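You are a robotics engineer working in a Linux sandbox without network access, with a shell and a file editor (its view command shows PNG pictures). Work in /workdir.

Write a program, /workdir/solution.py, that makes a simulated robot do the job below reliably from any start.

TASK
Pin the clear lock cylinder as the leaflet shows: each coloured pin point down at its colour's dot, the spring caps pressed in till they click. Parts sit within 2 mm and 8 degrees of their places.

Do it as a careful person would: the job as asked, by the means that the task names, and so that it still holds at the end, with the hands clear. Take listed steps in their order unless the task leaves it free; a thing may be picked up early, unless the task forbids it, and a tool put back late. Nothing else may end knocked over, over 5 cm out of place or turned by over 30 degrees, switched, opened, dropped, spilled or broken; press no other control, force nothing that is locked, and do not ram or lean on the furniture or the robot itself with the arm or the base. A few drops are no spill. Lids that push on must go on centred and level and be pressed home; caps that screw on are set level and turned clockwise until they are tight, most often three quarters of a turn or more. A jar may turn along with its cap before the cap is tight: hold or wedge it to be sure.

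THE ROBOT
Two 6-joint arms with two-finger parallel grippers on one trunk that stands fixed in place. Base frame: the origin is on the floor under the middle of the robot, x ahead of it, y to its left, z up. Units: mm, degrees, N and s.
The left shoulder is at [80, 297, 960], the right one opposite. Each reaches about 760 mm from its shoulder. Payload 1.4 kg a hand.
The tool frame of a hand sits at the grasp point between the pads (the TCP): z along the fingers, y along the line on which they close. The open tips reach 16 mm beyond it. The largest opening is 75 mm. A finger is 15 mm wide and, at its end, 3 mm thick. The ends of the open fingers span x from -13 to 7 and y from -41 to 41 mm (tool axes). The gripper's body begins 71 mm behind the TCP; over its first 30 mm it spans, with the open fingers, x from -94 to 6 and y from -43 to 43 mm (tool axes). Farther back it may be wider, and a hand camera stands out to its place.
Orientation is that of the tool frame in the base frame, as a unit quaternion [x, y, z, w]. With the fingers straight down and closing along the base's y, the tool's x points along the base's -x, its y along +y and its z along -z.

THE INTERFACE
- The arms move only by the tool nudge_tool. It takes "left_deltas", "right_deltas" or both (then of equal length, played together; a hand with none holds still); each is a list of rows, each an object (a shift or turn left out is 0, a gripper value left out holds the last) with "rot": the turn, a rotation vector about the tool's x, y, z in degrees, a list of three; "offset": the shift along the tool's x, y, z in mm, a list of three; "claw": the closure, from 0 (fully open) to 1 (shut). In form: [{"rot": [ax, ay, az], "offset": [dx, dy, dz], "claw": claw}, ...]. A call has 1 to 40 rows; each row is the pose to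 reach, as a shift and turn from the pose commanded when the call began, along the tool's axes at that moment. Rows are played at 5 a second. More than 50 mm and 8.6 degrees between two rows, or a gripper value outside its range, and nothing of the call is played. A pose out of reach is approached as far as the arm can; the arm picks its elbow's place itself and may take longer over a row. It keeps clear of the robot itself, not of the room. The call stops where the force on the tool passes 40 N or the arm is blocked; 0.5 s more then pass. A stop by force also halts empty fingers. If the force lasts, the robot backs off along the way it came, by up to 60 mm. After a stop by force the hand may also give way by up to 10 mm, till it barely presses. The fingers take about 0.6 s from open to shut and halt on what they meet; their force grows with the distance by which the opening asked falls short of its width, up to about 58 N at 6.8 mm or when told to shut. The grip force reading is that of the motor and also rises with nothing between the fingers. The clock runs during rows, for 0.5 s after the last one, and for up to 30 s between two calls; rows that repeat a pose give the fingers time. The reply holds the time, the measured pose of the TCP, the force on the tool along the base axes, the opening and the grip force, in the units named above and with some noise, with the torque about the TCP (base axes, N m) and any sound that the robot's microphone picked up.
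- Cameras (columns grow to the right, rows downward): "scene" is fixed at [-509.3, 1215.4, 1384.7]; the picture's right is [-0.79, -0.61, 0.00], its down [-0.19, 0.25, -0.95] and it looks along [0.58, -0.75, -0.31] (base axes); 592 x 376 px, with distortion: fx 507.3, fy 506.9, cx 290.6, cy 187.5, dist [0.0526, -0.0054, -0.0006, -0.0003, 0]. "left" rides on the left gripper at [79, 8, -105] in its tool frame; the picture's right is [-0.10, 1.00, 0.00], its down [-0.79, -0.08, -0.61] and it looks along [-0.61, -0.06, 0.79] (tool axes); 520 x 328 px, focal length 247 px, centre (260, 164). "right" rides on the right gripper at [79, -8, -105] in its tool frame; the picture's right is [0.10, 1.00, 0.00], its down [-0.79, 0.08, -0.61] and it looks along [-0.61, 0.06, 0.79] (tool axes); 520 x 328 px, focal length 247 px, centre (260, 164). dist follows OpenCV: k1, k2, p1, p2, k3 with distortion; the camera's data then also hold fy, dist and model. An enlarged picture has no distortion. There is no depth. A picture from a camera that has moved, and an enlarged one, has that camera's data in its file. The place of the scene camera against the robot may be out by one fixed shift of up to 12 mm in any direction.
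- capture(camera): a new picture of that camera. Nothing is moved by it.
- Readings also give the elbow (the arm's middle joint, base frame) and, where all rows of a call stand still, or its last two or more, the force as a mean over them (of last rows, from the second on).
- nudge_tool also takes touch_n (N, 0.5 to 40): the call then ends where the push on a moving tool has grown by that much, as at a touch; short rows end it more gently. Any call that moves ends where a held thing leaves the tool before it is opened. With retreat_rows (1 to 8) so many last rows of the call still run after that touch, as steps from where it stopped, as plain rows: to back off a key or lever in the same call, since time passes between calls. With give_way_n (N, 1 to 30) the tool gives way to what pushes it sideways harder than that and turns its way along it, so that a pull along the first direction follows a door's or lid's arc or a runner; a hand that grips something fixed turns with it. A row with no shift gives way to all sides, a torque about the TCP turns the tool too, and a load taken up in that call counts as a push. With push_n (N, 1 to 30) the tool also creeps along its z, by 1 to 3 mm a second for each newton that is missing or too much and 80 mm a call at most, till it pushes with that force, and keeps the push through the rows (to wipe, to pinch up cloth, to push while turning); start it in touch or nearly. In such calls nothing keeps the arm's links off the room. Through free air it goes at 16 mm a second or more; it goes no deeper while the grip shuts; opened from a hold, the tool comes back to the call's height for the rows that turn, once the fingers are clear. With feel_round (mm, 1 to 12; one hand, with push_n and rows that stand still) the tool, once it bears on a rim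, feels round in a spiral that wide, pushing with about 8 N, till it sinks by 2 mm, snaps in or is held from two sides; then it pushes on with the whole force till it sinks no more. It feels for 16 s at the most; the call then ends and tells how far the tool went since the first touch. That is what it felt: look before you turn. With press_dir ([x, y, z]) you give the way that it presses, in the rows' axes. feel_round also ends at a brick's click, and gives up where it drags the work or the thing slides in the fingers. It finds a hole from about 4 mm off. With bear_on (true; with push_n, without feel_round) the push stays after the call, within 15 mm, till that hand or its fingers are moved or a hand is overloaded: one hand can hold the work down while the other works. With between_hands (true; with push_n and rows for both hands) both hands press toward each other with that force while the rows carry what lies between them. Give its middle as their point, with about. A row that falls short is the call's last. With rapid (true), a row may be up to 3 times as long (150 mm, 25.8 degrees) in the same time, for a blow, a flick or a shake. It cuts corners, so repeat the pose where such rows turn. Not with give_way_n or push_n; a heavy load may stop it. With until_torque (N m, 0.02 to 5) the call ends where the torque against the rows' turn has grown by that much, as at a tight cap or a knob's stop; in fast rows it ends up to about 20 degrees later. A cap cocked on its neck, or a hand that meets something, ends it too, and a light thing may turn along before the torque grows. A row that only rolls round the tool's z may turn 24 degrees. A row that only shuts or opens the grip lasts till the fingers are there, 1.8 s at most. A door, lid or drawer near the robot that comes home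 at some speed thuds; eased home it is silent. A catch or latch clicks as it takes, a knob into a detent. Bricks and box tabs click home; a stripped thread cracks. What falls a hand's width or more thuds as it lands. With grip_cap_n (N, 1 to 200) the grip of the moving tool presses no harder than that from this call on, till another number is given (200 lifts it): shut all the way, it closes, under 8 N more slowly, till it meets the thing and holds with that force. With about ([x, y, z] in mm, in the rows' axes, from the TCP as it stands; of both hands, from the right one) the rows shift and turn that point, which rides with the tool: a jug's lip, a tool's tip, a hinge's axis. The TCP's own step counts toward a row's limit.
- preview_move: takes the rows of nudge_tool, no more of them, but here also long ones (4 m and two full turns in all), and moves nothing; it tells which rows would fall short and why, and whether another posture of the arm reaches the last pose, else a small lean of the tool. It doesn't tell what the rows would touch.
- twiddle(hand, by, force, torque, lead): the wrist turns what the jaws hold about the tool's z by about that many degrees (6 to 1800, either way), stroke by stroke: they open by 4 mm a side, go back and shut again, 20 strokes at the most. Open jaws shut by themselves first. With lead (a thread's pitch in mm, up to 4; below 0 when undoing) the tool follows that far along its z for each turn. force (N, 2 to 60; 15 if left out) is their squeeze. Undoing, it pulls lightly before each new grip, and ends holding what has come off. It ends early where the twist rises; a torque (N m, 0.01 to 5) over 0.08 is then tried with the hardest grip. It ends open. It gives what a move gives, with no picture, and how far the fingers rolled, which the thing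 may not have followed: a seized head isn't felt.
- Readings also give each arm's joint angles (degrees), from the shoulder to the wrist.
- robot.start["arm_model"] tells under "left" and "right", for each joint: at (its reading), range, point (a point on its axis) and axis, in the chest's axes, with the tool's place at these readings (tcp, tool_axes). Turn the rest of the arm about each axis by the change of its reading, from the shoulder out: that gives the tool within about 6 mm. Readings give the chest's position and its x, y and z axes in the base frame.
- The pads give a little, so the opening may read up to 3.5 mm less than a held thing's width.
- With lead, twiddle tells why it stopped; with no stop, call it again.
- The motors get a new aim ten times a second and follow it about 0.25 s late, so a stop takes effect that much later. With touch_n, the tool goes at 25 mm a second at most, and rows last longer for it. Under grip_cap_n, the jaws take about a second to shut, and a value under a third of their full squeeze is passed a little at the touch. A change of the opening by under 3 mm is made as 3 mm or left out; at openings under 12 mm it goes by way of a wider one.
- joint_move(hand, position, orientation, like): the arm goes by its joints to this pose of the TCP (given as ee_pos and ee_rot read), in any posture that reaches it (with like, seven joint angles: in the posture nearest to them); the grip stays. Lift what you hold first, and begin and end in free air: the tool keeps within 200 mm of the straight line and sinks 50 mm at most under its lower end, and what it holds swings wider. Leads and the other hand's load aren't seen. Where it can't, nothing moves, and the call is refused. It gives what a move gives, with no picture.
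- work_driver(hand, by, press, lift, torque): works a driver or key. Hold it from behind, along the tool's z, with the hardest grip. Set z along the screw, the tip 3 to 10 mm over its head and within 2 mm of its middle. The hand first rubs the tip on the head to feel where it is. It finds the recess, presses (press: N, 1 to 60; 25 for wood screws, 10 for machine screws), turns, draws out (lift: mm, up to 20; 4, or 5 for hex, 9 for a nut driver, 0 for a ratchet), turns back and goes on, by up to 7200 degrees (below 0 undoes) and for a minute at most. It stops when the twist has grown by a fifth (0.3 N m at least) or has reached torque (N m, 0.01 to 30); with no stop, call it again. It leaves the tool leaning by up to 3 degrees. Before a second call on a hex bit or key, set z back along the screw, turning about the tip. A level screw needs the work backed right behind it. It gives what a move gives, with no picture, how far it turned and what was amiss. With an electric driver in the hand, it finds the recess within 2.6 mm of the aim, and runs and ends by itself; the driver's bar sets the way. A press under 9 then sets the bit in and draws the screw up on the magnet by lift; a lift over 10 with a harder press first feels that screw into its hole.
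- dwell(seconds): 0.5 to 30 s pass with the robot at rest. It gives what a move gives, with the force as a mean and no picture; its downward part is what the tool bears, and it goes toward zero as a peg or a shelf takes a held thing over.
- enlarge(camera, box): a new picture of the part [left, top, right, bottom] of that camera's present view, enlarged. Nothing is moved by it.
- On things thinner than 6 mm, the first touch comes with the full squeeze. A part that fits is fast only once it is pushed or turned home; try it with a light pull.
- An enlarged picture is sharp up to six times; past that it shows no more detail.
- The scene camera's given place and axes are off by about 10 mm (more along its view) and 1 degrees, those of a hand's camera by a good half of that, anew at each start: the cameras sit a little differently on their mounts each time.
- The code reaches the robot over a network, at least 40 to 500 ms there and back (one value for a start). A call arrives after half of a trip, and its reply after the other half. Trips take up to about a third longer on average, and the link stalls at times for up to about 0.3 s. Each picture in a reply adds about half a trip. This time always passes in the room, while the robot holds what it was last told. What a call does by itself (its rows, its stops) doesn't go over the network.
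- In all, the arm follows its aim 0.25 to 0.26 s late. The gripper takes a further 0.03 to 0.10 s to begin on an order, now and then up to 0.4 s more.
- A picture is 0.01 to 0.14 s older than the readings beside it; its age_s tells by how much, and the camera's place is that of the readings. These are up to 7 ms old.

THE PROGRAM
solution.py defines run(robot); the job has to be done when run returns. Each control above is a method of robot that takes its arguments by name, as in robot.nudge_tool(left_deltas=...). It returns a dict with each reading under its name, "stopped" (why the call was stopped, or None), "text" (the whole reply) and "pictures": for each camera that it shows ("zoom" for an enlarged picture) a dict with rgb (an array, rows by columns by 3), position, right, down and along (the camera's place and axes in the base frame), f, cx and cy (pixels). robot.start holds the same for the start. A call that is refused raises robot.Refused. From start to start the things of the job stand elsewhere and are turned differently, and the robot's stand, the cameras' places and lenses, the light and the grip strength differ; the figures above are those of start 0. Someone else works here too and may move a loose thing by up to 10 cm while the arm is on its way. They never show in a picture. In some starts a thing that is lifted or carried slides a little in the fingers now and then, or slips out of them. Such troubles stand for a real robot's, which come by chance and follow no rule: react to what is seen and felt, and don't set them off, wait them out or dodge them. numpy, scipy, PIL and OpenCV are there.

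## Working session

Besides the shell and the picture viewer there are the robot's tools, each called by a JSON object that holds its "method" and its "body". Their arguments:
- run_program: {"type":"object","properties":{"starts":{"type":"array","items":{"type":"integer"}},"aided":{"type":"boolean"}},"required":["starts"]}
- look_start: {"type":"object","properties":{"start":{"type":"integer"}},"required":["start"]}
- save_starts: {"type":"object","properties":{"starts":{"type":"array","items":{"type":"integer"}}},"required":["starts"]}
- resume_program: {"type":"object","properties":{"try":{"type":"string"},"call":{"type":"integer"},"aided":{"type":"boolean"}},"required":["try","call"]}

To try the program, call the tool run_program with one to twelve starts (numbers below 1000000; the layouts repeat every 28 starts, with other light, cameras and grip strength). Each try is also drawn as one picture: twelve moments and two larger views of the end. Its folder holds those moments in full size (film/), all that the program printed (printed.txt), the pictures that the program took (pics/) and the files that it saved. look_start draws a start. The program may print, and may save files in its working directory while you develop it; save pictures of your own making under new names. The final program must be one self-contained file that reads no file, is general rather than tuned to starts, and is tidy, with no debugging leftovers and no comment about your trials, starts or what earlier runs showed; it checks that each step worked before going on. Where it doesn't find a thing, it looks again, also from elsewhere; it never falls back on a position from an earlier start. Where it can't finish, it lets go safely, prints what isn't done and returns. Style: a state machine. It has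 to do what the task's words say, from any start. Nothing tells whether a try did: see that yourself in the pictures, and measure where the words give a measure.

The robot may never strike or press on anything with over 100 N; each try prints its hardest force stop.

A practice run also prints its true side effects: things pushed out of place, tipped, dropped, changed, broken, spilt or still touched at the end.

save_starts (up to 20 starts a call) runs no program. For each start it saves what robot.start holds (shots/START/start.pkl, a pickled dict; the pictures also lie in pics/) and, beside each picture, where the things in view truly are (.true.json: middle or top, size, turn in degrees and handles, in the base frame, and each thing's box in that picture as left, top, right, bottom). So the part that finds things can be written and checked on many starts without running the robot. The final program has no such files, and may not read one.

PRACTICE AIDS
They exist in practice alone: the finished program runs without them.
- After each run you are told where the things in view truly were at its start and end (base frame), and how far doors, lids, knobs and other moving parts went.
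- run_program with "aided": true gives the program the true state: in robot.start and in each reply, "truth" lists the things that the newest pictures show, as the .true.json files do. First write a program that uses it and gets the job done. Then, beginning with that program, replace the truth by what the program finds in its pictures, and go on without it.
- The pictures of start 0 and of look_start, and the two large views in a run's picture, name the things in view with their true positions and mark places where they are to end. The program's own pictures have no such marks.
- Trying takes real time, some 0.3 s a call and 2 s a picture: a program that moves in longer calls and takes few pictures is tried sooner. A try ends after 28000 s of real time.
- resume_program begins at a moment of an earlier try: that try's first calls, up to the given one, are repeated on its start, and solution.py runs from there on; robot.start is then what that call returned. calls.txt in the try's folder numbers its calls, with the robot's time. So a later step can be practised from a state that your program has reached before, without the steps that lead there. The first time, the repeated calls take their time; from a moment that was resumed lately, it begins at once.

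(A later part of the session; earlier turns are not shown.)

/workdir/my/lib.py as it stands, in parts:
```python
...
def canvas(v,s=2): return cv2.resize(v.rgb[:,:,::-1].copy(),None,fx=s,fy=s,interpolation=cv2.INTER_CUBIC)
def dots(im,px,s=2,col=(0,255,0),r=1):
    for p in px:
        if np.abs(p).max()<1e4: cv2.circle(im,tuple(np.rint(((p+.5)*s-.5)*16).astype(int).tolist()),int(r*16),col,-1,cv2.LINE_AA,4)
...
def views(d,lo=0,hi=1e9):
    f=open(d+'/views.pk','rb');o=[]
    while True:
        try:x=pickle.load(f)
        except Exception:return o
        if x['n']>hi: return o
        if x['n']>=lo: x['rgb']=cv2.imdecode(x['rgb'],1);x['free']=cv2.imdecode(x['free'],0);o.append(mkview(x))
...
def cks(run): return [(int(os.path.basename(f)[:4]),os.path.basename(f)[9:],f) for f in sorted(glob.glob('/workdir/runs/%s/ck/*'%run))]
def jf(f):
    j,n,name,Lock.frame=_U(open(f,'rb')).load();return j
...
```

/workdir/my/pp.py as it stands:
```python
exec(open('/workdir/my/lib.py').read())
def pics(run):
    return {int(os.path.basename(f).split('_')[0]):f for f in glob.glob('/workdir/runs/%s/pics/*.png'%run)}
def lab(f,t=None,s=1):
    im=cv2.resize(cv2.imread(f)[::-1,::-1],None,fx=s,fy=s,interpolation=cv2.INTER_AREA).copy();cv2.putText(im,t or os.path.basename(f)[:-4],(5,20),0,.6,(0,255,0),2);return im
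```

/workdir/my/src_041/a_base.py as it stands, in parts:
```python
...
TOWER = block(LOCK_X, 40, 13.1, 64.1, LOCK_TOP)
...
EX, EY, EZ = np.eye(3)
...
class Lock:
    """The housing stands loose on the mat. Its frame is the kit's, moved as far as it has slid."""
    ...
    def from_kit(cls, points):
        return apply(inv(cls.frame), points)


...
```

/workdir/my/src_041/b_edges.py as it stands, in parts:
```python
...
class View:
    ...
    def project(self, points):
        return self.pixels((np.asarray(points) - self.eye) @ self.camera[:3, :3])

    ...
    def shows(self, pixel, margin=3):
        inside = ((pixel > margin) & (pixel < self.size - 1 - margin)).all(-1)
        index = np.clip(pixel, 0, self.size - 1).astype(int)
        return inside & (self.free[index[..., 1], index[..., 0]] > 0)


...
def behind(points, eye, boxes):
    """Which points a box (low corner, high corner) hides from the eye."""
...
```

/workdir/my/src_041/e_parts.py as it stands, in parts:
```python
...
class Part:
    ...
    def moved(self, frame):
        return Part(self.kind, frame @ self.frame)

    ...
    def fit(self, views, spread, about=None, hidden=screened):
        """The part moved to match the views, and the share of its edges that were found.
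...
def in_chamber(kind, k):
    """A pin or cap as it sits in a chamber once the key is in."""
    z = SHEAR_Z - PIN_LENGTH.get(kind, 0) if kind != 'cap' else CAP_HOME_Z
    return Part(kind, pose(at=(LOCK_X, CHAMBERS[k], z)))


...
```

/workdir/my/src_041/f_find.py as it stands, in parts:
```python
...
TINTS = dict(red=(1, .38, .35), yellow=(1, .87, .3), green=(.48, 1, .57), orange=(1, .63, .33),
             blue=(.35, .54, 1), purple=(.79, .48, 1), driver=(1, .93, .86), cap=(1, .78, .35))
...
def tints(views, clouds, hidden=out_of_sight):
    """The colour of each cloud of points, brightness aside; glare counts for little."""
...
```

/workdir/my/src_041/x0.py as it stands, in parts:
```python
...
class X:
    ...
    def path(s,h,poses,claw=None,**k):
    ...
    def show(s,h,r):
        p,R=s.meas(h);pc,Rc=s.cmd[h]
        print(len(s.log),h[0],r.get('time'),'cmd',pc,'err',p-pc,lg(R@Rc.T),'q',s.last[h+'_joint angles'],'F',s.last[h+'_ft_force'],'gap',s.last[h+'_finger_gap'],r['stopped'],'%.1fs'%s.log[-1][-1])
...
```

```bash
cd /workdir; grep -n -E "SELECT|Setback|green|LOOSE" runs/044_start1020/out.txt | cut -c1-420 | head -70
```

```text
28:#104 SELECT {'core': 1, 'key': 1, 'driver': 6, 'cap': 6, 'red': 1, 'yellow': 1, 'green': 1, 'orange': 1, 'blue': 1, 'purple': 1} 0.2 cap59 cap58 cap57 yel54 blu52 gre52 pur49 key48 dri47 dri47 dri46 red46 dri46 cor45 dri44 cap44 cap44 ora43 cap42 dri41
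29:#104 LOOSE {} cap(-122.0,-49.9,30.7 h-134 t0) cap(-121.9,-7.9,30.7 h-124 t0) cap(-121.8,76.0,30.7 h-138 t0) yellow(-89.1,233.0,22.2 h27 t0) blue(-37.1,256.1,26.7 h-3 t0) green(-157.0,167.0,23.6 h-145 t0) cap(-96.5,-99.7,18.2 h57 t84) cap(-154.3,31.7,18.3 h75 t85) purple(-60.1,184.9,28.3 h60 t0) cap(-89.6,152.3,18.3 h-86 t85) key(82.3,-181.6,44.5 [0. 0. 0.]) driver(-12.9,310.9,21.2 h177 t0) driver(131.2,202.0,21.1 
32:#107 dots (('green', 'purple', 'orange', 'red', 'yellow', 'blue'), np.float64(0.2736071489979516))
33:#107 ('green', 'purple', 'orange', 'red', 'yellow', 'blue')
151:#221 PLAN green(-157.0,167.0,23.6 h-145 t0) left hole 0 cost 0.26 0.0 0.03 w 12 22 z [ 0.42  0.   -0.91] [-30.   5. 152.  -5.  -3.   6.]
154:#224   fit 0.84 (0.84 1) green(-157.0,167.0,23.8 h-76 t0) d [-0.  -0.   0.1] [ 0.2  0.1 -0. ]
163:#232   fit 0.72 (0.72 37) green(5.6,0.2,14.8 h-178 t153) d [ 0.7  0.2 -0.5] [0.5 0.9 0. ]
240:#303   inlock False 0.63 green(-5.3,85.3,70.3 h37 t0)
247:#307   inlock False 0.53 green(-5.2,85.3,70.5 h129 t0)
254:#311   inlock False 0.7 green(-5.1,85.3,70.3 h16 t0)
273:#374 SELECT {'green': 1} 0.2 
274:#374 LOOSE {'green': 1} cap(-122.0,-49.9,30.7 h-134 t0) cap(-121.9,-7.9,30.7 h-124 t0) cap(-121.8,76.0,30.7 h-138 t0) cap(-96.5,-99.7,18.2 h57 t84) cap(-154.3,31.7,18.3 h75 t85) cap(-89.6,152.3,18.3 h-86 t85) driver(-12.9,310.9,21.2 h177 t0) driver(131.2,202.0,21.1 h-140 t0) driver(57.1,248.0,21.1 h-150 t0) driver(44.0,169.9,21.2 h-51 t0) driver(107.1,272.0,21.1 h-63 t0) driver(83.1,185.0,21.1 h-90 t0)
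277:Setback: no green is found within reach
281:#379   inlock False 0.57 green(-5.2,85.4,70.3 h65 t0)
299:#443 SELECT {'green': 1} 0.2 
300:#443 LOOSE {'green': 1} cap(-122.0,-49.9,30.7 h-134 t0) cap(-121.9,-7.9,30.7 h-124 t0) cap(-121.8,76.0,30.7 h-138 t0) cap(-96.5,-99.7,18.2 h57 t84) cap(-154.3,31.7,18.3 h75 t85) cap(-89.6,152.3,18.3 h-86 t85) driver(-12.9,310.9,21.2 h177 t0) driver(131.2,202.0,21.1 h-140 t0) driver(57.1,248.0,21.1 h-150 t0) driver(44.0,169.9,21.2 h-51 t0) driver(107.1,272.0,21.1 h-63 t0) driver(83.1,185.0,21.1 h-90 t0)
303:Setback: no green is found within reach
307:#448   inlock False 0.6 green(-5.2,85.4,70.3 h128 t0)
325:#506 SELECT {'green': 1} 0.2 
326:#506 LOOSE {'green': 1} cap(-122.0,-49.9,30.7 h-134 t0) cap(-121.9,-7.9,30.7 h-124 t0) cap(-121.8,76.0,30.7 h-138 t0) cap(-96.5,-99.7,18.2 h57 t84) cap(-154.3,31.7,18.3 h75 t85) cap(-89.6,152.3,18.3 h-86 t85) driver(-12.9,310.9,21.2 h177 t0) driver(131.2,202.0,21.1 h-140 t0) driver(57.1,248.0,21.1 h-150 t0) driver(44.0,169.9,21.2 h-51 t0) driver(107.1,272.0,21.1 h-63 t0) driver(83.1,185.0,21.1 h-90 t0)
329:Setback: no green is found within reach
333:#511   inlock False 0.6 green(-5.3,85.4,70.4 h106 t0)
351:#569 SELECT {'green': 1} 0.2 
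352:#569 LOOSE {'green': 1} cap(-122.0,-49.9,30.7 h-134 t0) cap(-121.9,-7.9,30.7 h-124 t0) cap(-121.8,76.0,30.7 h-138 t0) cap(-96.5,-99.7,18.2 h57 t84) cap(-154.3,31.7,18.3 h75 t85) cap(-89.6,152.3,18.3 h-86 t85) driver(-12.9,310.9,21.2 h177 t0) driver(131.2,202.0,21.1 h-140 t0) driver(57.1,248.0,21.1 h-150 t0) driver(44.0,169.9,21.2 h-51 t0) driver(107.1,272.0,21.1 h-63 t0) driver(83.1,185.0,21.1 h-90 t0)
355:Setback: no green is found within reach
359:#574   inlock False 0.65 green(-5.3,85.3,70.4 h129 t0)
377:#632 SELECT {'green': 1} 0.2 
378:#632 LOOSE {'green': 1} cap(-122.0,-49.9,30.7 h-134 t0) cap(-121.9,-7.9,30.7 h-124 t0) cap(-121.8,76.0,30.7 h-138 t0) cap(-96.5,-99.7,18.2 h57 t84) cap(-154.3,31.7,18.3 h75 t85) cap(-89.6,152.3,18.3 h-86 t85) driver(-12.9,310.9,21.2 h177 t0) driver(131.2,202.0,21.1 h-140 t0) driver(57.1,248.0,21.1 h-150 t0) driver(44.0,169.9,21.2 h-51 t0) driver(107.1,272.0,21.1 h-63 t0) driver(83.1,185.0,21.1 h-90 t0)
381:Setback: no green is found within reach
385:#637   inlock False 0.59 green(-5.4,85.4,70.4 h119 t0)
403:#705 SELECT {'green': 1} 0.2 
404:#705 LOOSE {'green': 1} cap(-122.0,-49.9,30.7 h-134 t0) cap(-121.9,-7.9,30.7 h-124 t0) cap(-121.8,76.0,30.7 h-138 t0) cap(-96.5,-99.7,18.2 h57 t84) cap(-154.3,31.7,18.3 h75 t85) cap(-89.6,152.3,18.3 h-86 t85) driver(-12.9,310.9,21.2 h177 t0) driver(131.2,202.0,21.1 h-140 t0) driver(57.1,248.0,21.1 h-150 t0) driver(44.0,169.9,21.2 h-51 t0) driver(107.1,272.0,21.1 h-63 t0) driver(83.1,185.0,21.1 h-90 t0)
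407:Setback: no green is found within reach
411:#710   inlock False 0.57 green(-5.2,85.3,70.4 h112 t0)
429:#772 SELECT {'green': 1} 0.2 
430:#772 LOOSE {'green': 1} cap(-122.0,-49.9,30.7 h-134 t0) cap(-121.9,-7.9,30.7 h-124 t0) cap(-121.8,76.0,30.7 h-138 t0) cap(-96.5,-99.7,18.2 h57 t84) cap(-154.3,31.7,18.3 h75 t85) cap(-89.6,152.3,18.3 h-86 t85) driver(-12.9,310.9,21.2 h177 t0) driver(131.2,202.0,21.1 h-140 t0) driver(57.1,248.0,21.1 h-150 t0) driver(44.0,169.9,21.2 h-51 t0) driver(107.1,272.0,21.1 h-63 t0) driver(83.1,185.0,21.1 h-90 t0)
433:Setback: no green is found within reach
437:#777   inlock True 0.58 green(-5.3,85.5,70.3 h105 t0)
444:#777 LOOSE {} cap(-122.0,-49.9,30.7 h-134 t0) cap(-121.9,-7.9,30.7 h-124 t0) cap(-121.8,76.0,30.7 h-138 t0) cap(-96.5,-99.7,18.2 h57 t84) cap(-154.3,31.7,18.3 h75 t85) cap(-89.6,152.3,18.3 h-86 t85) driver(-12.9,310.9,21.2 h177 t0) driver(131.2,202.0,21.1 h-140 t0) driver(57.1,248.0,21.1 h-150 t0) driver(44.0,169.9,21.2 h-51 t0) driver(107.1,272.0,21.1 h-63 t0) driver(83.1,185.0,21.1 h-90 t0)
585:#896 LOOSE {} cap(-122.0,-49.9,30.7 h-134 t0) cap(-121.9,-7.9,30.7 h-124 t0) cap(-121.8,76.0,30.7 h-138 t0) cap(-96.5,-99.7,18.2 h57 t84) cap(-154.3,31.7,18.3 h75 t85) cap(-89.6,152.3,18.3 h-86 t85)
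664:Setback: the fingers missed the cap
667:#968 LOOSE {} cap(-121.9,-50.1,30.6 h-154 t0) cap(-121.9,-7.9,30.7 h-124 t0) cap(-121.8,76.0,30.7 h-138 t0) cap(-154.3,31.7,18.3 h75 t85)
812:#1102 LOOSE {} 
```

```bash
cd /workdir; cat src/f_find.py
```

```text
# ---------------------------------------------------------------- finding the parts

TINTS = dict(red=(1, .38, .35), yellow=(1, .87, .3), green=(.48, 1, .57), orange=(1, .63, .33),
             blue=(.35, .54, 1), purple=(.79, .48, 1), driver=(1, .93, .86), cap=(1, .78, .35))
CRISP = 10000
SIGHTS = dict(core=((120, 100), (10, 80)), key=((170, 90), (40, 90)))     # close-ups: where, how wide


def complex_of(pixels):
    return np.ascontiguousarray(pixels, np.float32).view(np.complex64)[..., 0]


def pixels_of(numbers):
    return np.ascontiguousarray(numbers, np.complex64)[..., None].view(np.float32)


def grain(view):
    """How the edges run in a picture, as doubled angles; near CRISP in size where one stands out."""
    image = np.sqrt(view.smooth())
    field = ((cv2.Sobel(image, -1, 1, 0) + 1j * cv2.Sobel(image, -1, 0, 1))**2).sum(2)
    field = pixels_of(field / (np.abs(field) + 4 + .2 * cv2.blur(np.abs(field), (9, 9))))
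    return (CRISP * (cv2.blur(field, (45, 45)) - cv2.GaussianBlur(field, (0, 0), .8))).astype(np.int16)


@functools.cache
def stencil(kind):
    """A turned part's outline: points and steps (along it, to its side, toward the eye), and
    for each the end that must face the eye for it to show."""
    profile, rows = PROFILES[kind], []
    if kind == 'cap':
        rows += [(z, side, 2, 0, 2, 0, 0) for z in range(1, 20, 2) for side in (-3, 0, 3)]
        rows += [(31.5, side, 7, 5, 0, 0, 0) for side in (-3.5, 0, 3.5)]
        profile = profile[2:]
    for (z, radius), (end, other) in zip(profile, profile[1:]):
        count = min(int((end - z) / 3), 12)
        rows += [(z + s * (end - z), side * (radius + s * (other - radius)), 0,
                  (end - z) / count, side * (other - radius) / count, 0, 0)
                 for s in (np.arange(count) + .5) / max(count, 1) for side in (-1, 1)]
    rims = dict(driver=[(.8, 5.5, -1), (19.2, 5.5, 1)], cap=[(20, 5.5, -9), (36.2, 7.8, 1)],
                core=[(1, 24, -1), (128, 28, 0), (146, 28, 1)])
    for z, radius, end in rims.get(kind, [(1.5, 4, -1), (profile[-1][0] - .4, 5.8, 1)]):
        count = 12 if radius < 10 else 24
        for a in (np.arange(count) + .5) * 2 * np.pi / count:
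            out = radius * np.array([np.cos(a), np.sin(a)])
            rows.append((z, *out, 0, *(out[::-1] * (-1, 1) * 2 * np.pi / count), end * (a > np.pi)))
    rows = np.array(rows, np.float32)
    rows[:, 0] -= profile[-1][0] / 2
    return rows[:, :3].T, rows[:, 3:6].T, rows[:, 6]


def out_of_sight(points, eye):
    return screened(points, eye, [RACK_BLOCK])


def in_sight(view, points, margin=8, hidden=out_of_sight):
    seen = view.shows(view.project(points), margin)
    seen[seen] = ~hidden(points[seen], view.eye)
    return seen


def likeness(views, grains, kind, middles, axes):
    """For each pose of a part, how well its outline matches the views that show it (about 0 to 1)."""
    if len(middles) > 2000:
        return np.concatenate([likeness(views, grains, kind, middles[k:k + 2000], axes[k:k + 2000])
                               for k in range(0, len(middles), 2000)])
    points, steps, ends = stencil(kind)
    total, count = np.zeros(len(middles)), np.full(len(middles), .7)
    for view, field in zip(views, grains):
        seen = in_sight(view, middles)
        middle, axis = middles[seen], axes[seen]
        side = unit(np.cross(axis, view.eye - middle))
        centre = complex_of(view.project(middle))[:, None]
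        spans = np.stack([axis, side, np.cross(side, axis)], 1)
        depths = ((spans @ view.camera[:3, 2]) * view.scale(middle)[:, None] / view.f).astype(np.float32)
        spans = (complex_of(view.project(middle[:, None] + spans)) - centre) * (1 + depths)
        at = spans @ points / (1 + depths @ points)
        along = spans @ steps - at * (depths @ steps)
        facing = np.sign(((view.eye - middle) * axis).sum(1))[:, None]
        along *= (ends == 0) | (ends == facing)
        length = np.abs(along) + 1e-6
        found = complex_of(sample(field, pixels_of(centre + at))) / CRISP
        total[seen] += ((found * along.conj()**2).real / length).sum(1) / length.sum(1)
        count[seen] += 1
    return total / count * (1.2 if kind == 'cap' else 1)


def terrain(points):
    """The height of what a small part would rest on under each point."""
    height = ground(points).astype(float)
    for local, boxes in ((points, [*HOLDER_BLOCKS, RACK_BLOCK]), (Lock.from_kit(points), [PLINTH])):
        for box in boxes:
            height[((local[..., :2] > box[:2]) & (local[..., :2] < box[3:5])).all(-1)] = box[5]
    return height


def resting(kind, spots, yaws, slopes):
    """Middles and axes of a part that lies at the spots, sloping more or less over any step."""
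    part = Part(kind, pose())
    along, radii = part.balls()[:, 2] - part.length / 2, part.balls()[:, 3]
    flat = np.stack([np.cos(yaws), np.sin(yaws), 0 * yaws], -1)
    under = terrain(spots[:, None] + 1.2 * along[:, None] * flat[:, None])
    rise = (under[:, -1] - under[:, 0]) * slopes + radii[-1] - radii[0]
    axes = unit(flat + rise[:, None] / (along[-1] - along[0] + 5) * EZ)
    return np.c_[spots[:, :2], (under + radii - along * axes[:, 2:]).max(1)], axes


def sunk(kind, middles, axes):
    """How far each pose would have the part stuck in the bench or a fixture, or an end afloat."""
    part, upright = Part(kind, pose()), np.abs(axes[:, 2]) > .98
    balls = np.tile(part.balls()[[[0, 1], [3, 4]]], (len(middles), 1, 1, 1))
    balls[..., :3] = middles[:, None, None] + (balls[..., 2:3] - part.length / 2) * axes[:, None, None]
    room = np.sort(clearance(balls, far=8))
    afloat = np.where(upright, room[:, 0], room[:, 1] - 6 * np.abs(axes[:, 2]))
    in_holder = upright & (norm(middles[:, None, :2] - HOLDERS).min(1) < 2)
    return (np.maximum(-room[:, 0] - 1.2, 0) + np.maximum(afloat - 1.5, 0) / 2) * ~in_holder


def peaks(points, scores, apart, count):
    """Indices of the best points that keep a distance from each other."""
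    order, found = np.argsort(-scores)[:20000], []
    while len(order) and len(found) < count:
        found.append(order[0])
        order = order[norm(points[order] - points[order[0]]) > apart]
    return np.array(found, int)


def climb(score, middles, axes, shift, tilt, rng, draws):
    """Improves each pose by ever finer random steps; returns the poses and their scores."""
    rows = np.arange(len(middles))
    for width in .65**np.arange(6):
        steps = width * rng.normal(size=(2, len(rows), draws, 3))
        steps[:, :, 0] = 0
        moved, tilted = middles[:, None] + shift * steps[0], unit(axes[:, None] + tilt * steps[1])
        scores = score(moved.reshape(-1, 3), tilted.reshape(-1, 3)).reshape(-1, draws)
        best = scores.argmax(1)
        middles, axes = moved[rows, best], tilted[rows, best]
    return middles, axes, scores.max(1)


def busy_spots(views, grains, spots):
    """Those of the spots round which the views show edges that run in several directions."""
    total, count = np.zeros(len(spots)), np.full(len(spots), .3)
    for view, field in zip(views, grains):
        field = field / np.float32(CRISP)
        mixed = cv2.blur(norm(field), (35, 35)) - norm(cv2.blur(field, (35, 35)))
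        seen = in_sight(view, spots)
        total[seen] += sample(mixed, view.project(spots[seen]))
        count[seen] += 1
    return spots[total / count > .045]


def white_of(view):
    """The colour that the grey mat has in a view."""
    pixels = view.project(np.mgrid[-150:130:12, -290:330:12, MAT_Z:MAT_Z + 1].reshape(3, -1).T)
    mat = sample(view.rgb, pixels)[view.shows(pixels)] + 1.
    mat = mat / mat.max(1, keepdims=True)
    mat = mat[mat.min(1) > .75]
    return np.median(mat, 0) if len(mat) > 5 else np.ones(3)


def tints(views, clouds, hidden=out_of_sight):
    """The colour of each cloud of points, brightness aside; glare counts for little."""
    total = np.full((len(clouds), 3), 1e-6)
    for view in views:
        rgb = sample(view.rgb, view.project(clouds)) + 1.
        weight = np.interp(rgb.max(2), (15, 60, 240, 254), (.03, 1, 1, .03))
        weight *= in_sight(view, clouds.reshape(-1, 3), 2, hidden).reshape(weight.shape)
        rgb /= white_of(view)
        total += (rgb * (weight / rgb.max(2))[..., None]).sum(1)
    return total / total.max(1, keepdims=True)


def discord(views, kind, middles, axes, hidden=out_of_sight):
    """How far the colour that the views show at each pose is from the kind's own."""
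    cloud = np.random.default_rng(0).uniform(-2.5, 2.5, (20, 3))
    below_top = np.linspace(6, 13 if kind in PIN_LENGTH else 7, len(cloud))[:, None]
    seen = 1 - tints(views, middles[:, None] + (PROFILES[kind][-1][0] / 2 - below_top) * axes.reshape(-1, 1, 3)
                     + cloud, hidden)
    wanted = 1 - np.array(TINTS[kind])
    depth = np.clip(seen @ wanted / (wanted @ wanted), *((0, 2.5) if kind == 'driver' else (.5, 1.4)))
    return norm(seen - depth[:, None] * wanted)


class Search:
    """Looks for loose parts in a set of views."""

    def __init__(self, views):
        self.views, self.rng = views, np.random.default_rng(0)
        self.fine = [grain(view) for view in views]
        self.coarse = [cv2.GaussianBlur(field, (0, 0), 1.8) for field in self.fine]

    def score(self, kind, middles, axes):
        unlikely = 0
        if kind != 'core':
            perched = (terrain(middles) > MAT_Z) & (axes[:, 2] < .98)
            unlikely = .05 * sunk(kind, middles, axes) + .07 * perched
        return likeness(self.views, self.fine, kind, middles, axes) - unlikely

    def lying(self, kind, spots, turns, count):
        """The most promising ways for a part to lie at the spots."""
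        grains = [cv2.GaussianBlur(field, (0, 0), 5) for field in self.fine] if kind == 'core' else self.coarse
        tried = []
        for some in np.array_split(spots, 1 + len(spots) * turns // 20000):
            yaws = (np.arange(turns) + self.rng.random((len(some), 1))) * 2 * np.pi / turns
            poses = resting(kind, np.repeat(some, turns, 0), yaws.ravel(), self.rng.uniform(.3, 1.6, yaws.size))
            scores = likeness(self.views, grains, kind, *poses)
            tried.append([values[np.argsort(-scores)[:4000]] for values in (*poses, scores)])
        middles, axes, scores = map(np.concatenate, zip(*tried))
        best = peaks(middles + 6 * axes, scores, 6, count)
        return middles[best], axes[best]

    def refine(self, kind, middles, axes, shift, tilt):
        """The best few of many rough poses, made exact, as (score, part)."""
        score = functools.partial(self.score, kind)
        for draws, kept in ((30, 20), (150, 12)):
            middles, axes, scores = climb(score, middles, axes, shift, tilt, self.rng, draws)
            if kind != 'core':
                scores -= 1.2 * np.maximum(discord(self.views, kind, middles, axes) - .06, 0)
            best = peaks(middles + 6 * axes, scores, 4, kept)
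            middles, axes, scores = middles[best], axes[best], scores[best]
        return [(value, Part.at(kind, middle, axis)) for value, middle, axis in zip(scores, middles, axes)]

    def small(self, kinds, spots):
        """Candidates for pins and caps at the spots, as (score, part)."""
        spots, found, lying = busy_spots(self.views, self.fine, spots), [], {}
        for kind in kinds if len(spots) else []:
            length = PROFILES[kind][-1][0]
            shape = kind if kind == 'cap' else 'driver' if length < 24 else 'orange'
            if shape not in lying:
                lying[shape] = self.lying(shape, spots, *((18, 250) if kind == 'cap' else (9, 60)))
            middles, axes = lying[shape]
            if kind in PIN_LENGTH:
                middles, axes = np.tile(middles, (2, 1)), np.vstack([axes, -axes])
            found += self.refine(kind, middles, axes, 2, np.array([.15, .15, .25]))
            middles = np.c_[spots[:, :2], ground(spots) + length / 2]
            axes = np.tile(-EZ if kind == 'cap' else EZ, (len(spots), 1))
            best = peaks(middles, likeness(self.views, self.coarse, kind, middles, axes), 8, 30)
            found += self.refine(kind, middles[best], axes[best], np.array([1, 1, 0]), 0)
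            middles = np.array([(x, y, MAT_Z + length / 2) for x, y in HOLDERS])
            found += self.refine(kind, middles, np.tile(EZ, (len(middles), 1)), 0, 0)
        return [self.vetted(score, part) for score, part in found if score > .19]

    def vetted(self, score, part):
        """A candidate fitted edge by edge; the share of its edges that are found counts toward its score."""
        views = [view for view in self.views if in_sight(view, part.middle[None])[0]]
        part, share = refit(part, views, 1)
        return score / 2 + .3 * share * len(views) / (len(views) + .4) + .03 * (part.axis[2] > .98), part

    def stowed(self):
        """Candidates for the key in its stand, the core in its cradle and caps in their rack."""
        parts = [Part(kind, pose(ALONG_BORE, at)) for kind, at in STOWED.items()]
        parts += [Part('cap', pose(at=(x, y, RACK_Z - CAP_SHANK))) for x, y in RACK]
        fits = [part.fit(self.views, np.diag([.5, .5, .5, 1, 1, 1])**2) for part in parts]
        return [(share - .25, part) for part, share in fits]

    def core(self, spots):
        """Candidates for the core, each rolled so that its mark lies where the views show red."""
        middles, axes = self.lying('core', spots, 48, 100)
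        middles, axes = np.vstack([middles, middles - 18 * axes]), np.tile(axes, (2, 1))
        rolls = np.array([pose(turn(roll * EZ)) for roll in range(-100, 101, 2)])
        stripe, found = np.array([(0, 28, z, 0) for z in range(133, 144)], float), []
        for score, core in self.refine('core', middles, axes, 3, .07)[:4]:
            for _ in range(2):
                seen = tints(self.views, carried(core.frame @ rolls, stripe)[..., :3])
                redness = seen[:, 0] - seen[:, 1] + .5 * seen[:, 2]
                redness -= cv2.blur(redness, (1, 15)).ravel()
                core = Part('core', core.frame @ rolls[redness.argmax()])
                core, share = core.fit(self.views, np.diag([1.5, 1.5, 1.5, 2, 2, 4])**2)
            found.append(((score + share + redness.max()) / 3.2, core))
        return found

    def candidates(self, kinds, middle, reach):
        """Candidates for parts of these kinds within reach of a place."""
        fine, coarse = (spots[norm((spots - middle)[:, :2]) < reach] for spots in map(bench_spots, (3, 6)))
        found = self.stowed() + self.small([kind for kind in kinds if kind in TINTS], fine)
        return found + self.core(coarse[coarse[:, 1] < -40]) if 'core' in kinds else found


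def bench_spots(step):
    return np.mgrid[BENCH_FRONT - 30:150:step, -520:470:step, 18:19].reshape(3, -1).T.astype(float)


def sights_of(part):
    """The close-ups that a part is measured in, as (point, span)."""
    return [(part.tip + z * part.axis, span)
            for z, span in SIGHTS.get(part.kind, [(part.length / 2, part.length + 20)])]


def refit(part, views, shift, hidden=screened):
    """Fits a part that may be off by shift mm, keeping it on what it stands or lies on."""
    def fit(guess, *doubt):
        return guess.fit(views, np.diag(doubt)**2, hidden=hidden)

    if not part.small:
        return fit(part, shift, shift / 2, shift, .5, 1, 2)
    if abs(part.axis[2]) > .98:
        return fit(part, shift, shift, .2, .3, .3, .1)
    leaning = fit(part, shift, .7, shift, 3, 3 * shift, .1)
    if abs(part.axis[2]) > .45 or np.ptp(terrain(apply(part.frame, part.balls()[:, :3]))):
        return leaning
    middles, axes = resting(part.kind, part.middle[None], np.radians([heading(part.axis)]), 1)
    flat = fit(Part.at(part.kind, middles[0], axes[0]), shift, .2, shift, .7, 3 * shift, .1)
    return flat if flat[1] > leaning[1] - .08 else leaning


def best_fit(part, fit, guesses, good):
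    """What fit(guess, shift) makes of a part's pose or, where that is clearly better, of other guesses."""
    def merit(result):
        found, share = result
        return share - min(.002 * (angle(found.axis, part.axis) + norm(found.middle - part.middle)), .05)

    usual = fit(part, 1.5)
    if usual[1] > good:
        return usual
    results = [fit(guess, 2.5) for guess in guesses]
    for kept in (5, 3, 2):
        results += [fit(found, 1.5) for found, _ in sorted(results, key=merit)[-kept:]]
    best = max(results, key=merit)
    return best if merit(best) > merit(usual) + .04 else usual


def confirm(part, views, rods):
    """The part as close-ups show it near the place where it is thought to be, or None."""
    def hidden(points, eye):
        return screened(points, eye) | behind_rods(points, eye, rods)

    def fit(guess, shift):
        ways = [guess] + [guess.reversed()] * (part.kind in PIN_LENGTH)
        return max((refit(way, views, shift, hidden) for way in ways), key=lambda result: result[1])

    middle, yaws = pose(at=part.middle), (-12, 12) if part.small and abs(part.axis[2]) < .98 else ()
    steps = [(*turn(a * EZ) @ (far, 0, 0), 0, 0, yaw)
             for far, yaw in [(4, 0), (8, 0), *[(4, yaw) for yaw in yaws]] for a in range(0, 360, 60)]
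    found, share = best_fit(part, fit, [part.moved(middle @ twist(step) @ inv(middle)) for step in steps], .72)
    off_colour = part.kind in PIN_LENGTH and discord(views, part.kind, found.middle[None], found.axis) > .25
    return found if share > .5 and not off_colour else None


def fit_in_hand(held, tool, views):
    """A held part's pose in the tool's frame, or None; it may have slid and turned between the pads."""
    def fit(guess, shift):
        rock = shift if held.kind == 'key' else 1
        axes, doubt = np.kron(np.eye(2), guess.frame[:3, :3]), np.diag([shift, .6, shift, rock, 4, rock])
        found, share = guess.moved(tool).fit(views, axes.T @ doubt**2 @ axes, apply(inv(guess.frame), 9 * EZ))
        return found.moved(inv(tool)), share

    pads = pose(at=9 * EZ)
    slips = [(x, 0, z, 0, tilt, 0) for tilt in (0, -6, 6, -12, 12, -20, 20, -30, 30, -42, 42)
             for x, z in ((-2, -1.5), (2, 1.5))] + [(x, 0, .7 * x, 0, 0, 0) for x in (-10, -6, 6, 10)]
    guesses = [held.moved(pads @ twist(slip) @ inv(pads)) for slip in slips]
    if held.kind == 'key':
        # Once off its shoulder, the key is pinched across its round bow.
        bow = pose(at=-apply(held.frame, BOW))
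        guesses += [held.moved(twist(slip) @ bow)
                    for slip in np.random.default_rng(0).normal((4, 0, 17, 0, 0, 0), (3, 0, 4, 3, 5, 3), (40, 6))]
    found, share = best_fit(held, fit, guesses, .78 if held.small else .62)
    # One picture tells little of a small part's distance from the camera.
    sight = unit(9 * EZ - apply(inv(tool), views[0].eye))
    farther = (apply(found.frame @ inv(held.frame), 9 * EZ) - 9 * EZ) @ sight
    return found.moved(pose(at=-.7 * held.small * farther * sight)) if share > .4 else None


def seen_in_lock(part, views):
    """Whether the views show a pin or cap in its place, through the clear housing."""
    def plated(points, eye):
        x0, y0, _, x1, y1, top = TOWER
        plates = (x0, y0, top - 2, x1, y1, top), (x0, y0, 0, x1, y0 + 2, top), (x0, y1 - 2, 0, x1, y1, top)
        return behind(Lock.from_kit(points), Lock.from_kit(eye), plates)

    def but_top(points, eye):
        return plated(points, eye) | (points[:, 2] < points[:, 2].max() - 2.5)

    found, share = part.moved(Lock.frame).fit(views, np.diag([.3, .3, .8, .3, .3, 1])**2, hidden=but_top)
    if part.kind not in PIN_LENGTH:
        return share > .55 and discord(views, part.kind, found.middle[None], found.axis, plated)[0] < .22
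    patch = found.tip + found.length * EZ + np.random.default_rng(0).uniform(-1, 1, (30, 3)) * (3, 1, 0)
    on, beside = (np.log(tints(views, np.array([patch - far * EY, patch + far * EY]), plated)) for far in (2, 9))
    hue = np.log(TINTS[part.kind]) - np.log(TINTS[part.kind]).mean()
    return share > .3 and (on - beside).mean(0) @ hue > .25 * hue @ hue


def dot_colours(views):
    """The colours of the dots in the chambers' order, and by how much that beats the next best."""
    disc = np.random.default_rng(0).uniform(-2.3, 2.3, (20, 3)) * (1, 1, 0)
    seen = unit(1 - tints(views, Lock.to_kit([(DOT_X, y, DOT_Z) for y in CHAMBERS])[:, None] + disc))
    ranked = sorted((sum(norm(dot - unit(1 - np.array(TINTS[colour]))) for dot, colour in zip(seen, order)),
                     order) for order in itertools.permutations(PIN_LENGTH))
    return ranked[0][1], ranked[1][0] - ranked[0][0]


def overlap(a, b):
    ours, theirs = (carried(part.frame, part.balls()) for part in (a, b))
    return (norm(ours[:, None, :3] - theirs[:, :3]) < .65 * (ours[:, 3:] + theirs[:, 3])).any()


def select(candidates, wanted, known, least):
    """The best candidates that fill the wanted numbers of each kind without overlapping."""
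    wanted, chosen = collections.Counter(wanted), []
    for score, part in sorted(candidates, key=lambda entry: -entry[0] - .06 * (entry[1].kind == 'cap')):
        if score > least and wanted[part.kind] and not any(overlap(part, other) for other in known + chosen):
            wanted[part.kind] -= 1
            chosen.append(part)
    return chosen
```

```bash
cd /workdir; export OMP_NUM_THREADS=1 OPENBLAS_NUM_THREADS=1; cat > my/t1.py <<'E'
exec(open('/workdir/my/pp.py').read())
V=views('/workdir/runs/044_start1020',300,312)+views('/workdir/runs/044_start1020',775,777)
print([(v.n,v.arm,int(v.f)) for v in V])
ims=[]
for v in [v for v in V if v.n in(302,306,310,776)]:
    im=canvas(v,1.5)
    im=im[::-1,::-1].copy();cv2.putText(im,str(v.n),(5,20),0,.6,(0,255,0),2);ims.append(im)
show(ims,2)
E
timeout 200 python3 my/t1.py; ls runs/*/views.pk | wc -l; ls my/*.py | tr '\n' ' '
```

```text
[(301, 'left', 246), (302, 'left', 866), (303, 'left', 943), (305, 'left', 246), (306, 'left', 1034), (307, 'left', 919), (309, 'left', 246), (310, 'left', 941), (311, 'left', 889), (775, 'right', 246), (776, 'right', 792), (777, 'right', 899)]
106
my/ba.py my/ba2.py my/ba3.py my/ba4.py my/ba5.py my/ba6.py my/cand.py my/capfit.py my/capfit2.py my/capfit3.py my/capfit4.py my/coll.py my/core.py my/core2.py my/cs.py my/dh.py my/drv.py my/ed.py my/fc.py my/ff.py my/final.py my/final_042.py my/fr.py my/fs.py my/fw.py my/jf.py my/kf.py my/l19.py my/lag2.py my/lagt.py my/lib.py my/links.py my/m.py my/mem.py my/mock.py my/mont.py my/near.py my/pe.py my/pp.py my/reach.py my/reach2.py my/replan.py my/rl.py my/rough.py my/slid.py my/slips.py my/st.py my/t.py my/t1.py my/t2.py my/tab.py my/tf.py my/ti.py my/tp.py my/when.py my/why.py my/why2.py 
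```

View /workdir/my/a.png

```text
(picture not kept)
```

```bash
cd /workdir; export OMP_NUM_THREADS=1 OPENBLAS_NUM_THREADS=1; cat my/ti.py | head -30; cat > my/t3.py <<'E'
exec(open('/workdir/my/pp.py').read())
def plated(points, eye):
    x0, y0, _, x1, y1, top = TOWER
    plates = (x0, y0, top - 2, x1, y1, top), (x0, y0, 0, x1, y0 + 2, top), (x0, y1 - 2, 0, x1, y1, top)
    return behind(Lock.from_kit(points), Lock.from_kit(eye), plates)
def but_top(points, eye):
    return plated(points, eye) | (points[:, 2] < points[:, 2].max() - 2.5)
def metric(part,views):
    found, share = part.moved(Lock.frame).fit(views, np.diag([.3, .3, .8, .3, .3, 1])**2, hidden=but_top)
    out=[share]
    for dz,sz in((0,0),(-7,5)):
        patch = found.tip + (found.length+dz) * EZ + np.random.default_rng(0).uniform(-1, 1, (30, 3)) * (3, 1, sz)
        on, beside = (np.log(tints(views, np.array([patch - far * EY, patch + far * EY]), plated)) for far in (2, 9))
        hue = np.log(TINTS[part.kind]) - np.log(TINTS[part.kind]).mean()
        out.append((on - beside).mean(0) @ hue/(hue @ hue))
    return out
rows=[]
order=('green', 'purple', 'orange', 'red', 'yellow', 'blue')
for d in sorted(glob.glob('/workdir/runs/0[34]*_start*')):
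    run=os.path.basename(d)
    if '1008' in run or run<'035' or not os.path.exists(d+'/views.pk'): continue
    C=cks(run)
    ins=[(i,c) for i,c in enumerate(C[:-1]) if c[1]=='inspect'][:1]
    sea=[(i,c) for i,c in enumerate(C[:-1]) if c[1]=='check_seat'][-1:]
    if not ins or not sea: continue
    V=views(d,sea[0][1][0],C[ins[0][0]+1][0])
    for tag,(i,c) in(('in',ins[0]),('out',sea[0])):
        try: j=jf(c[2]);jn=jf(C[i+1][2])
        except Exception as e: continue
        if j.layer: continue
        W=[v for v in V if c[0]<v.n<=C[i+1][0] and v.f>260]
        groups=[W[k:k+2] for k in range(0,len(W),2)]
        for g,W in enumerate(groups):
          for k in range(6):
            p=in_chamber(j.dots[k],k)
            if not any(v.shows(v.project(p.tip+p.length*EZ),25) for v in W): continue
            rows.append((run,tag,g,len(j.stacks[k])>0,j.dots[k],*metric(p,W)))
pickle.dump(rows,open('/workdir/my/insp.pkl','wb'))
for kind in order:
    for has in(True,False):
        A=np.array([r[5:] for r in rows if r[4]==kind and r[3]==has])
        if len(A): print(kind,has,len(A),'share',np.percentile(A[:,0],[0,5,50,95,100]),'top',np.percentile(A[:,1],[0,5,50,95,100]),'body',np.percentile(A[:,2],[0,5,50,95,100]))
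E
timeout 560 python3 my/t3.py
```

```text
exec(open('/workdir/my/lib.py').read())
SH=[];in_sight=lambda v,p,m:v.shows(v.project(p),m)
for run in sys.argv[1:]:
    C=cks(run)
    for i,c in enumerate(C):
        if c[1] in('inspect','read_dots'):
            j=jf(C[i+1][2]);V=views('runs/'+run,c[0],C[i+1][0])[-2:]
            if c[1]=='read_dots': V=V[1:]
            L=min(map(len,j.stacks))
            for lev in range(max(L-1,0),min(L+1,3)):
                SH.clear()
                for k in range(6): seen_in_lock(in_chamber((j.dots[k],'driver','cap')[lev],k),V)
                print(run,'present' if lev<L else 'absent',lev,*np.array(SH).T)
green True 55 share [0.34 0.47 0.57 0.72 0.73] top [0.2  0.25 0.37 0.51 0.53] body [0.1  0.13 0.22 0.29 0.3 ]
purple True 61 share [0.51 0.59 0.71 0.81 0.92] top [0.52 0.58 0.66 0.78 0.81] body [0.24 0.35 0.4  0.47 0.53]
orange True 59 share [0.68 0.73 0.82 0.89 0.9 ] top [0.43 0.49 0.59 0.71 0.77] body [0.25 0.34 0.42 0.51 0.54]
orange False 8 share [0.31 0.35 0.47 0.51 0.51] top [0.01 0.02 0.08 0.13 0.14] body [-0.04 -0.04 -0.02  0.06  0.07]
red True 61 share [0.58 0.66 0.75 0.86 0.92] top [0.32 0.44 0.54 0.64 0.68] body [0.22 0.33 0.39 0.45 0.49]
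red False 8 share [0.32 0.32 0.42 0.64 0.65] top [0.06 0.06 0.1  0.17 0.19] body [-0.05 -0.05 -0.03 -0.02 -0.02]
yellow True 61 share [0.67 0.79 0.88 0.95 0.98] top [0.32 0.43 0.5  0.61 0.67] body [0.23 0.32 0.38 0.45 0.49]
yellow False 10 share [0.43 0.44 0.49 0.64 0.64] top [0.06 0.06 0.09 0.11 0.11] body [-0.02 -0.02  0.01  0.02  0.02]
blue True 60 share [0.71 0.72 0.82 0.92 0.93] top [0.41 0.52 0.61 0.71 0.74] body [0.22 0.3  0.39 0.46 0.48]
blue False 58 share [0.11 0.2  0.41 0.58 0.61] top [-0.14 -0.12 -0.07 -0.03 -0.02] body [-0.36 -0.27 -0.18 -0.09 -0.06]
```

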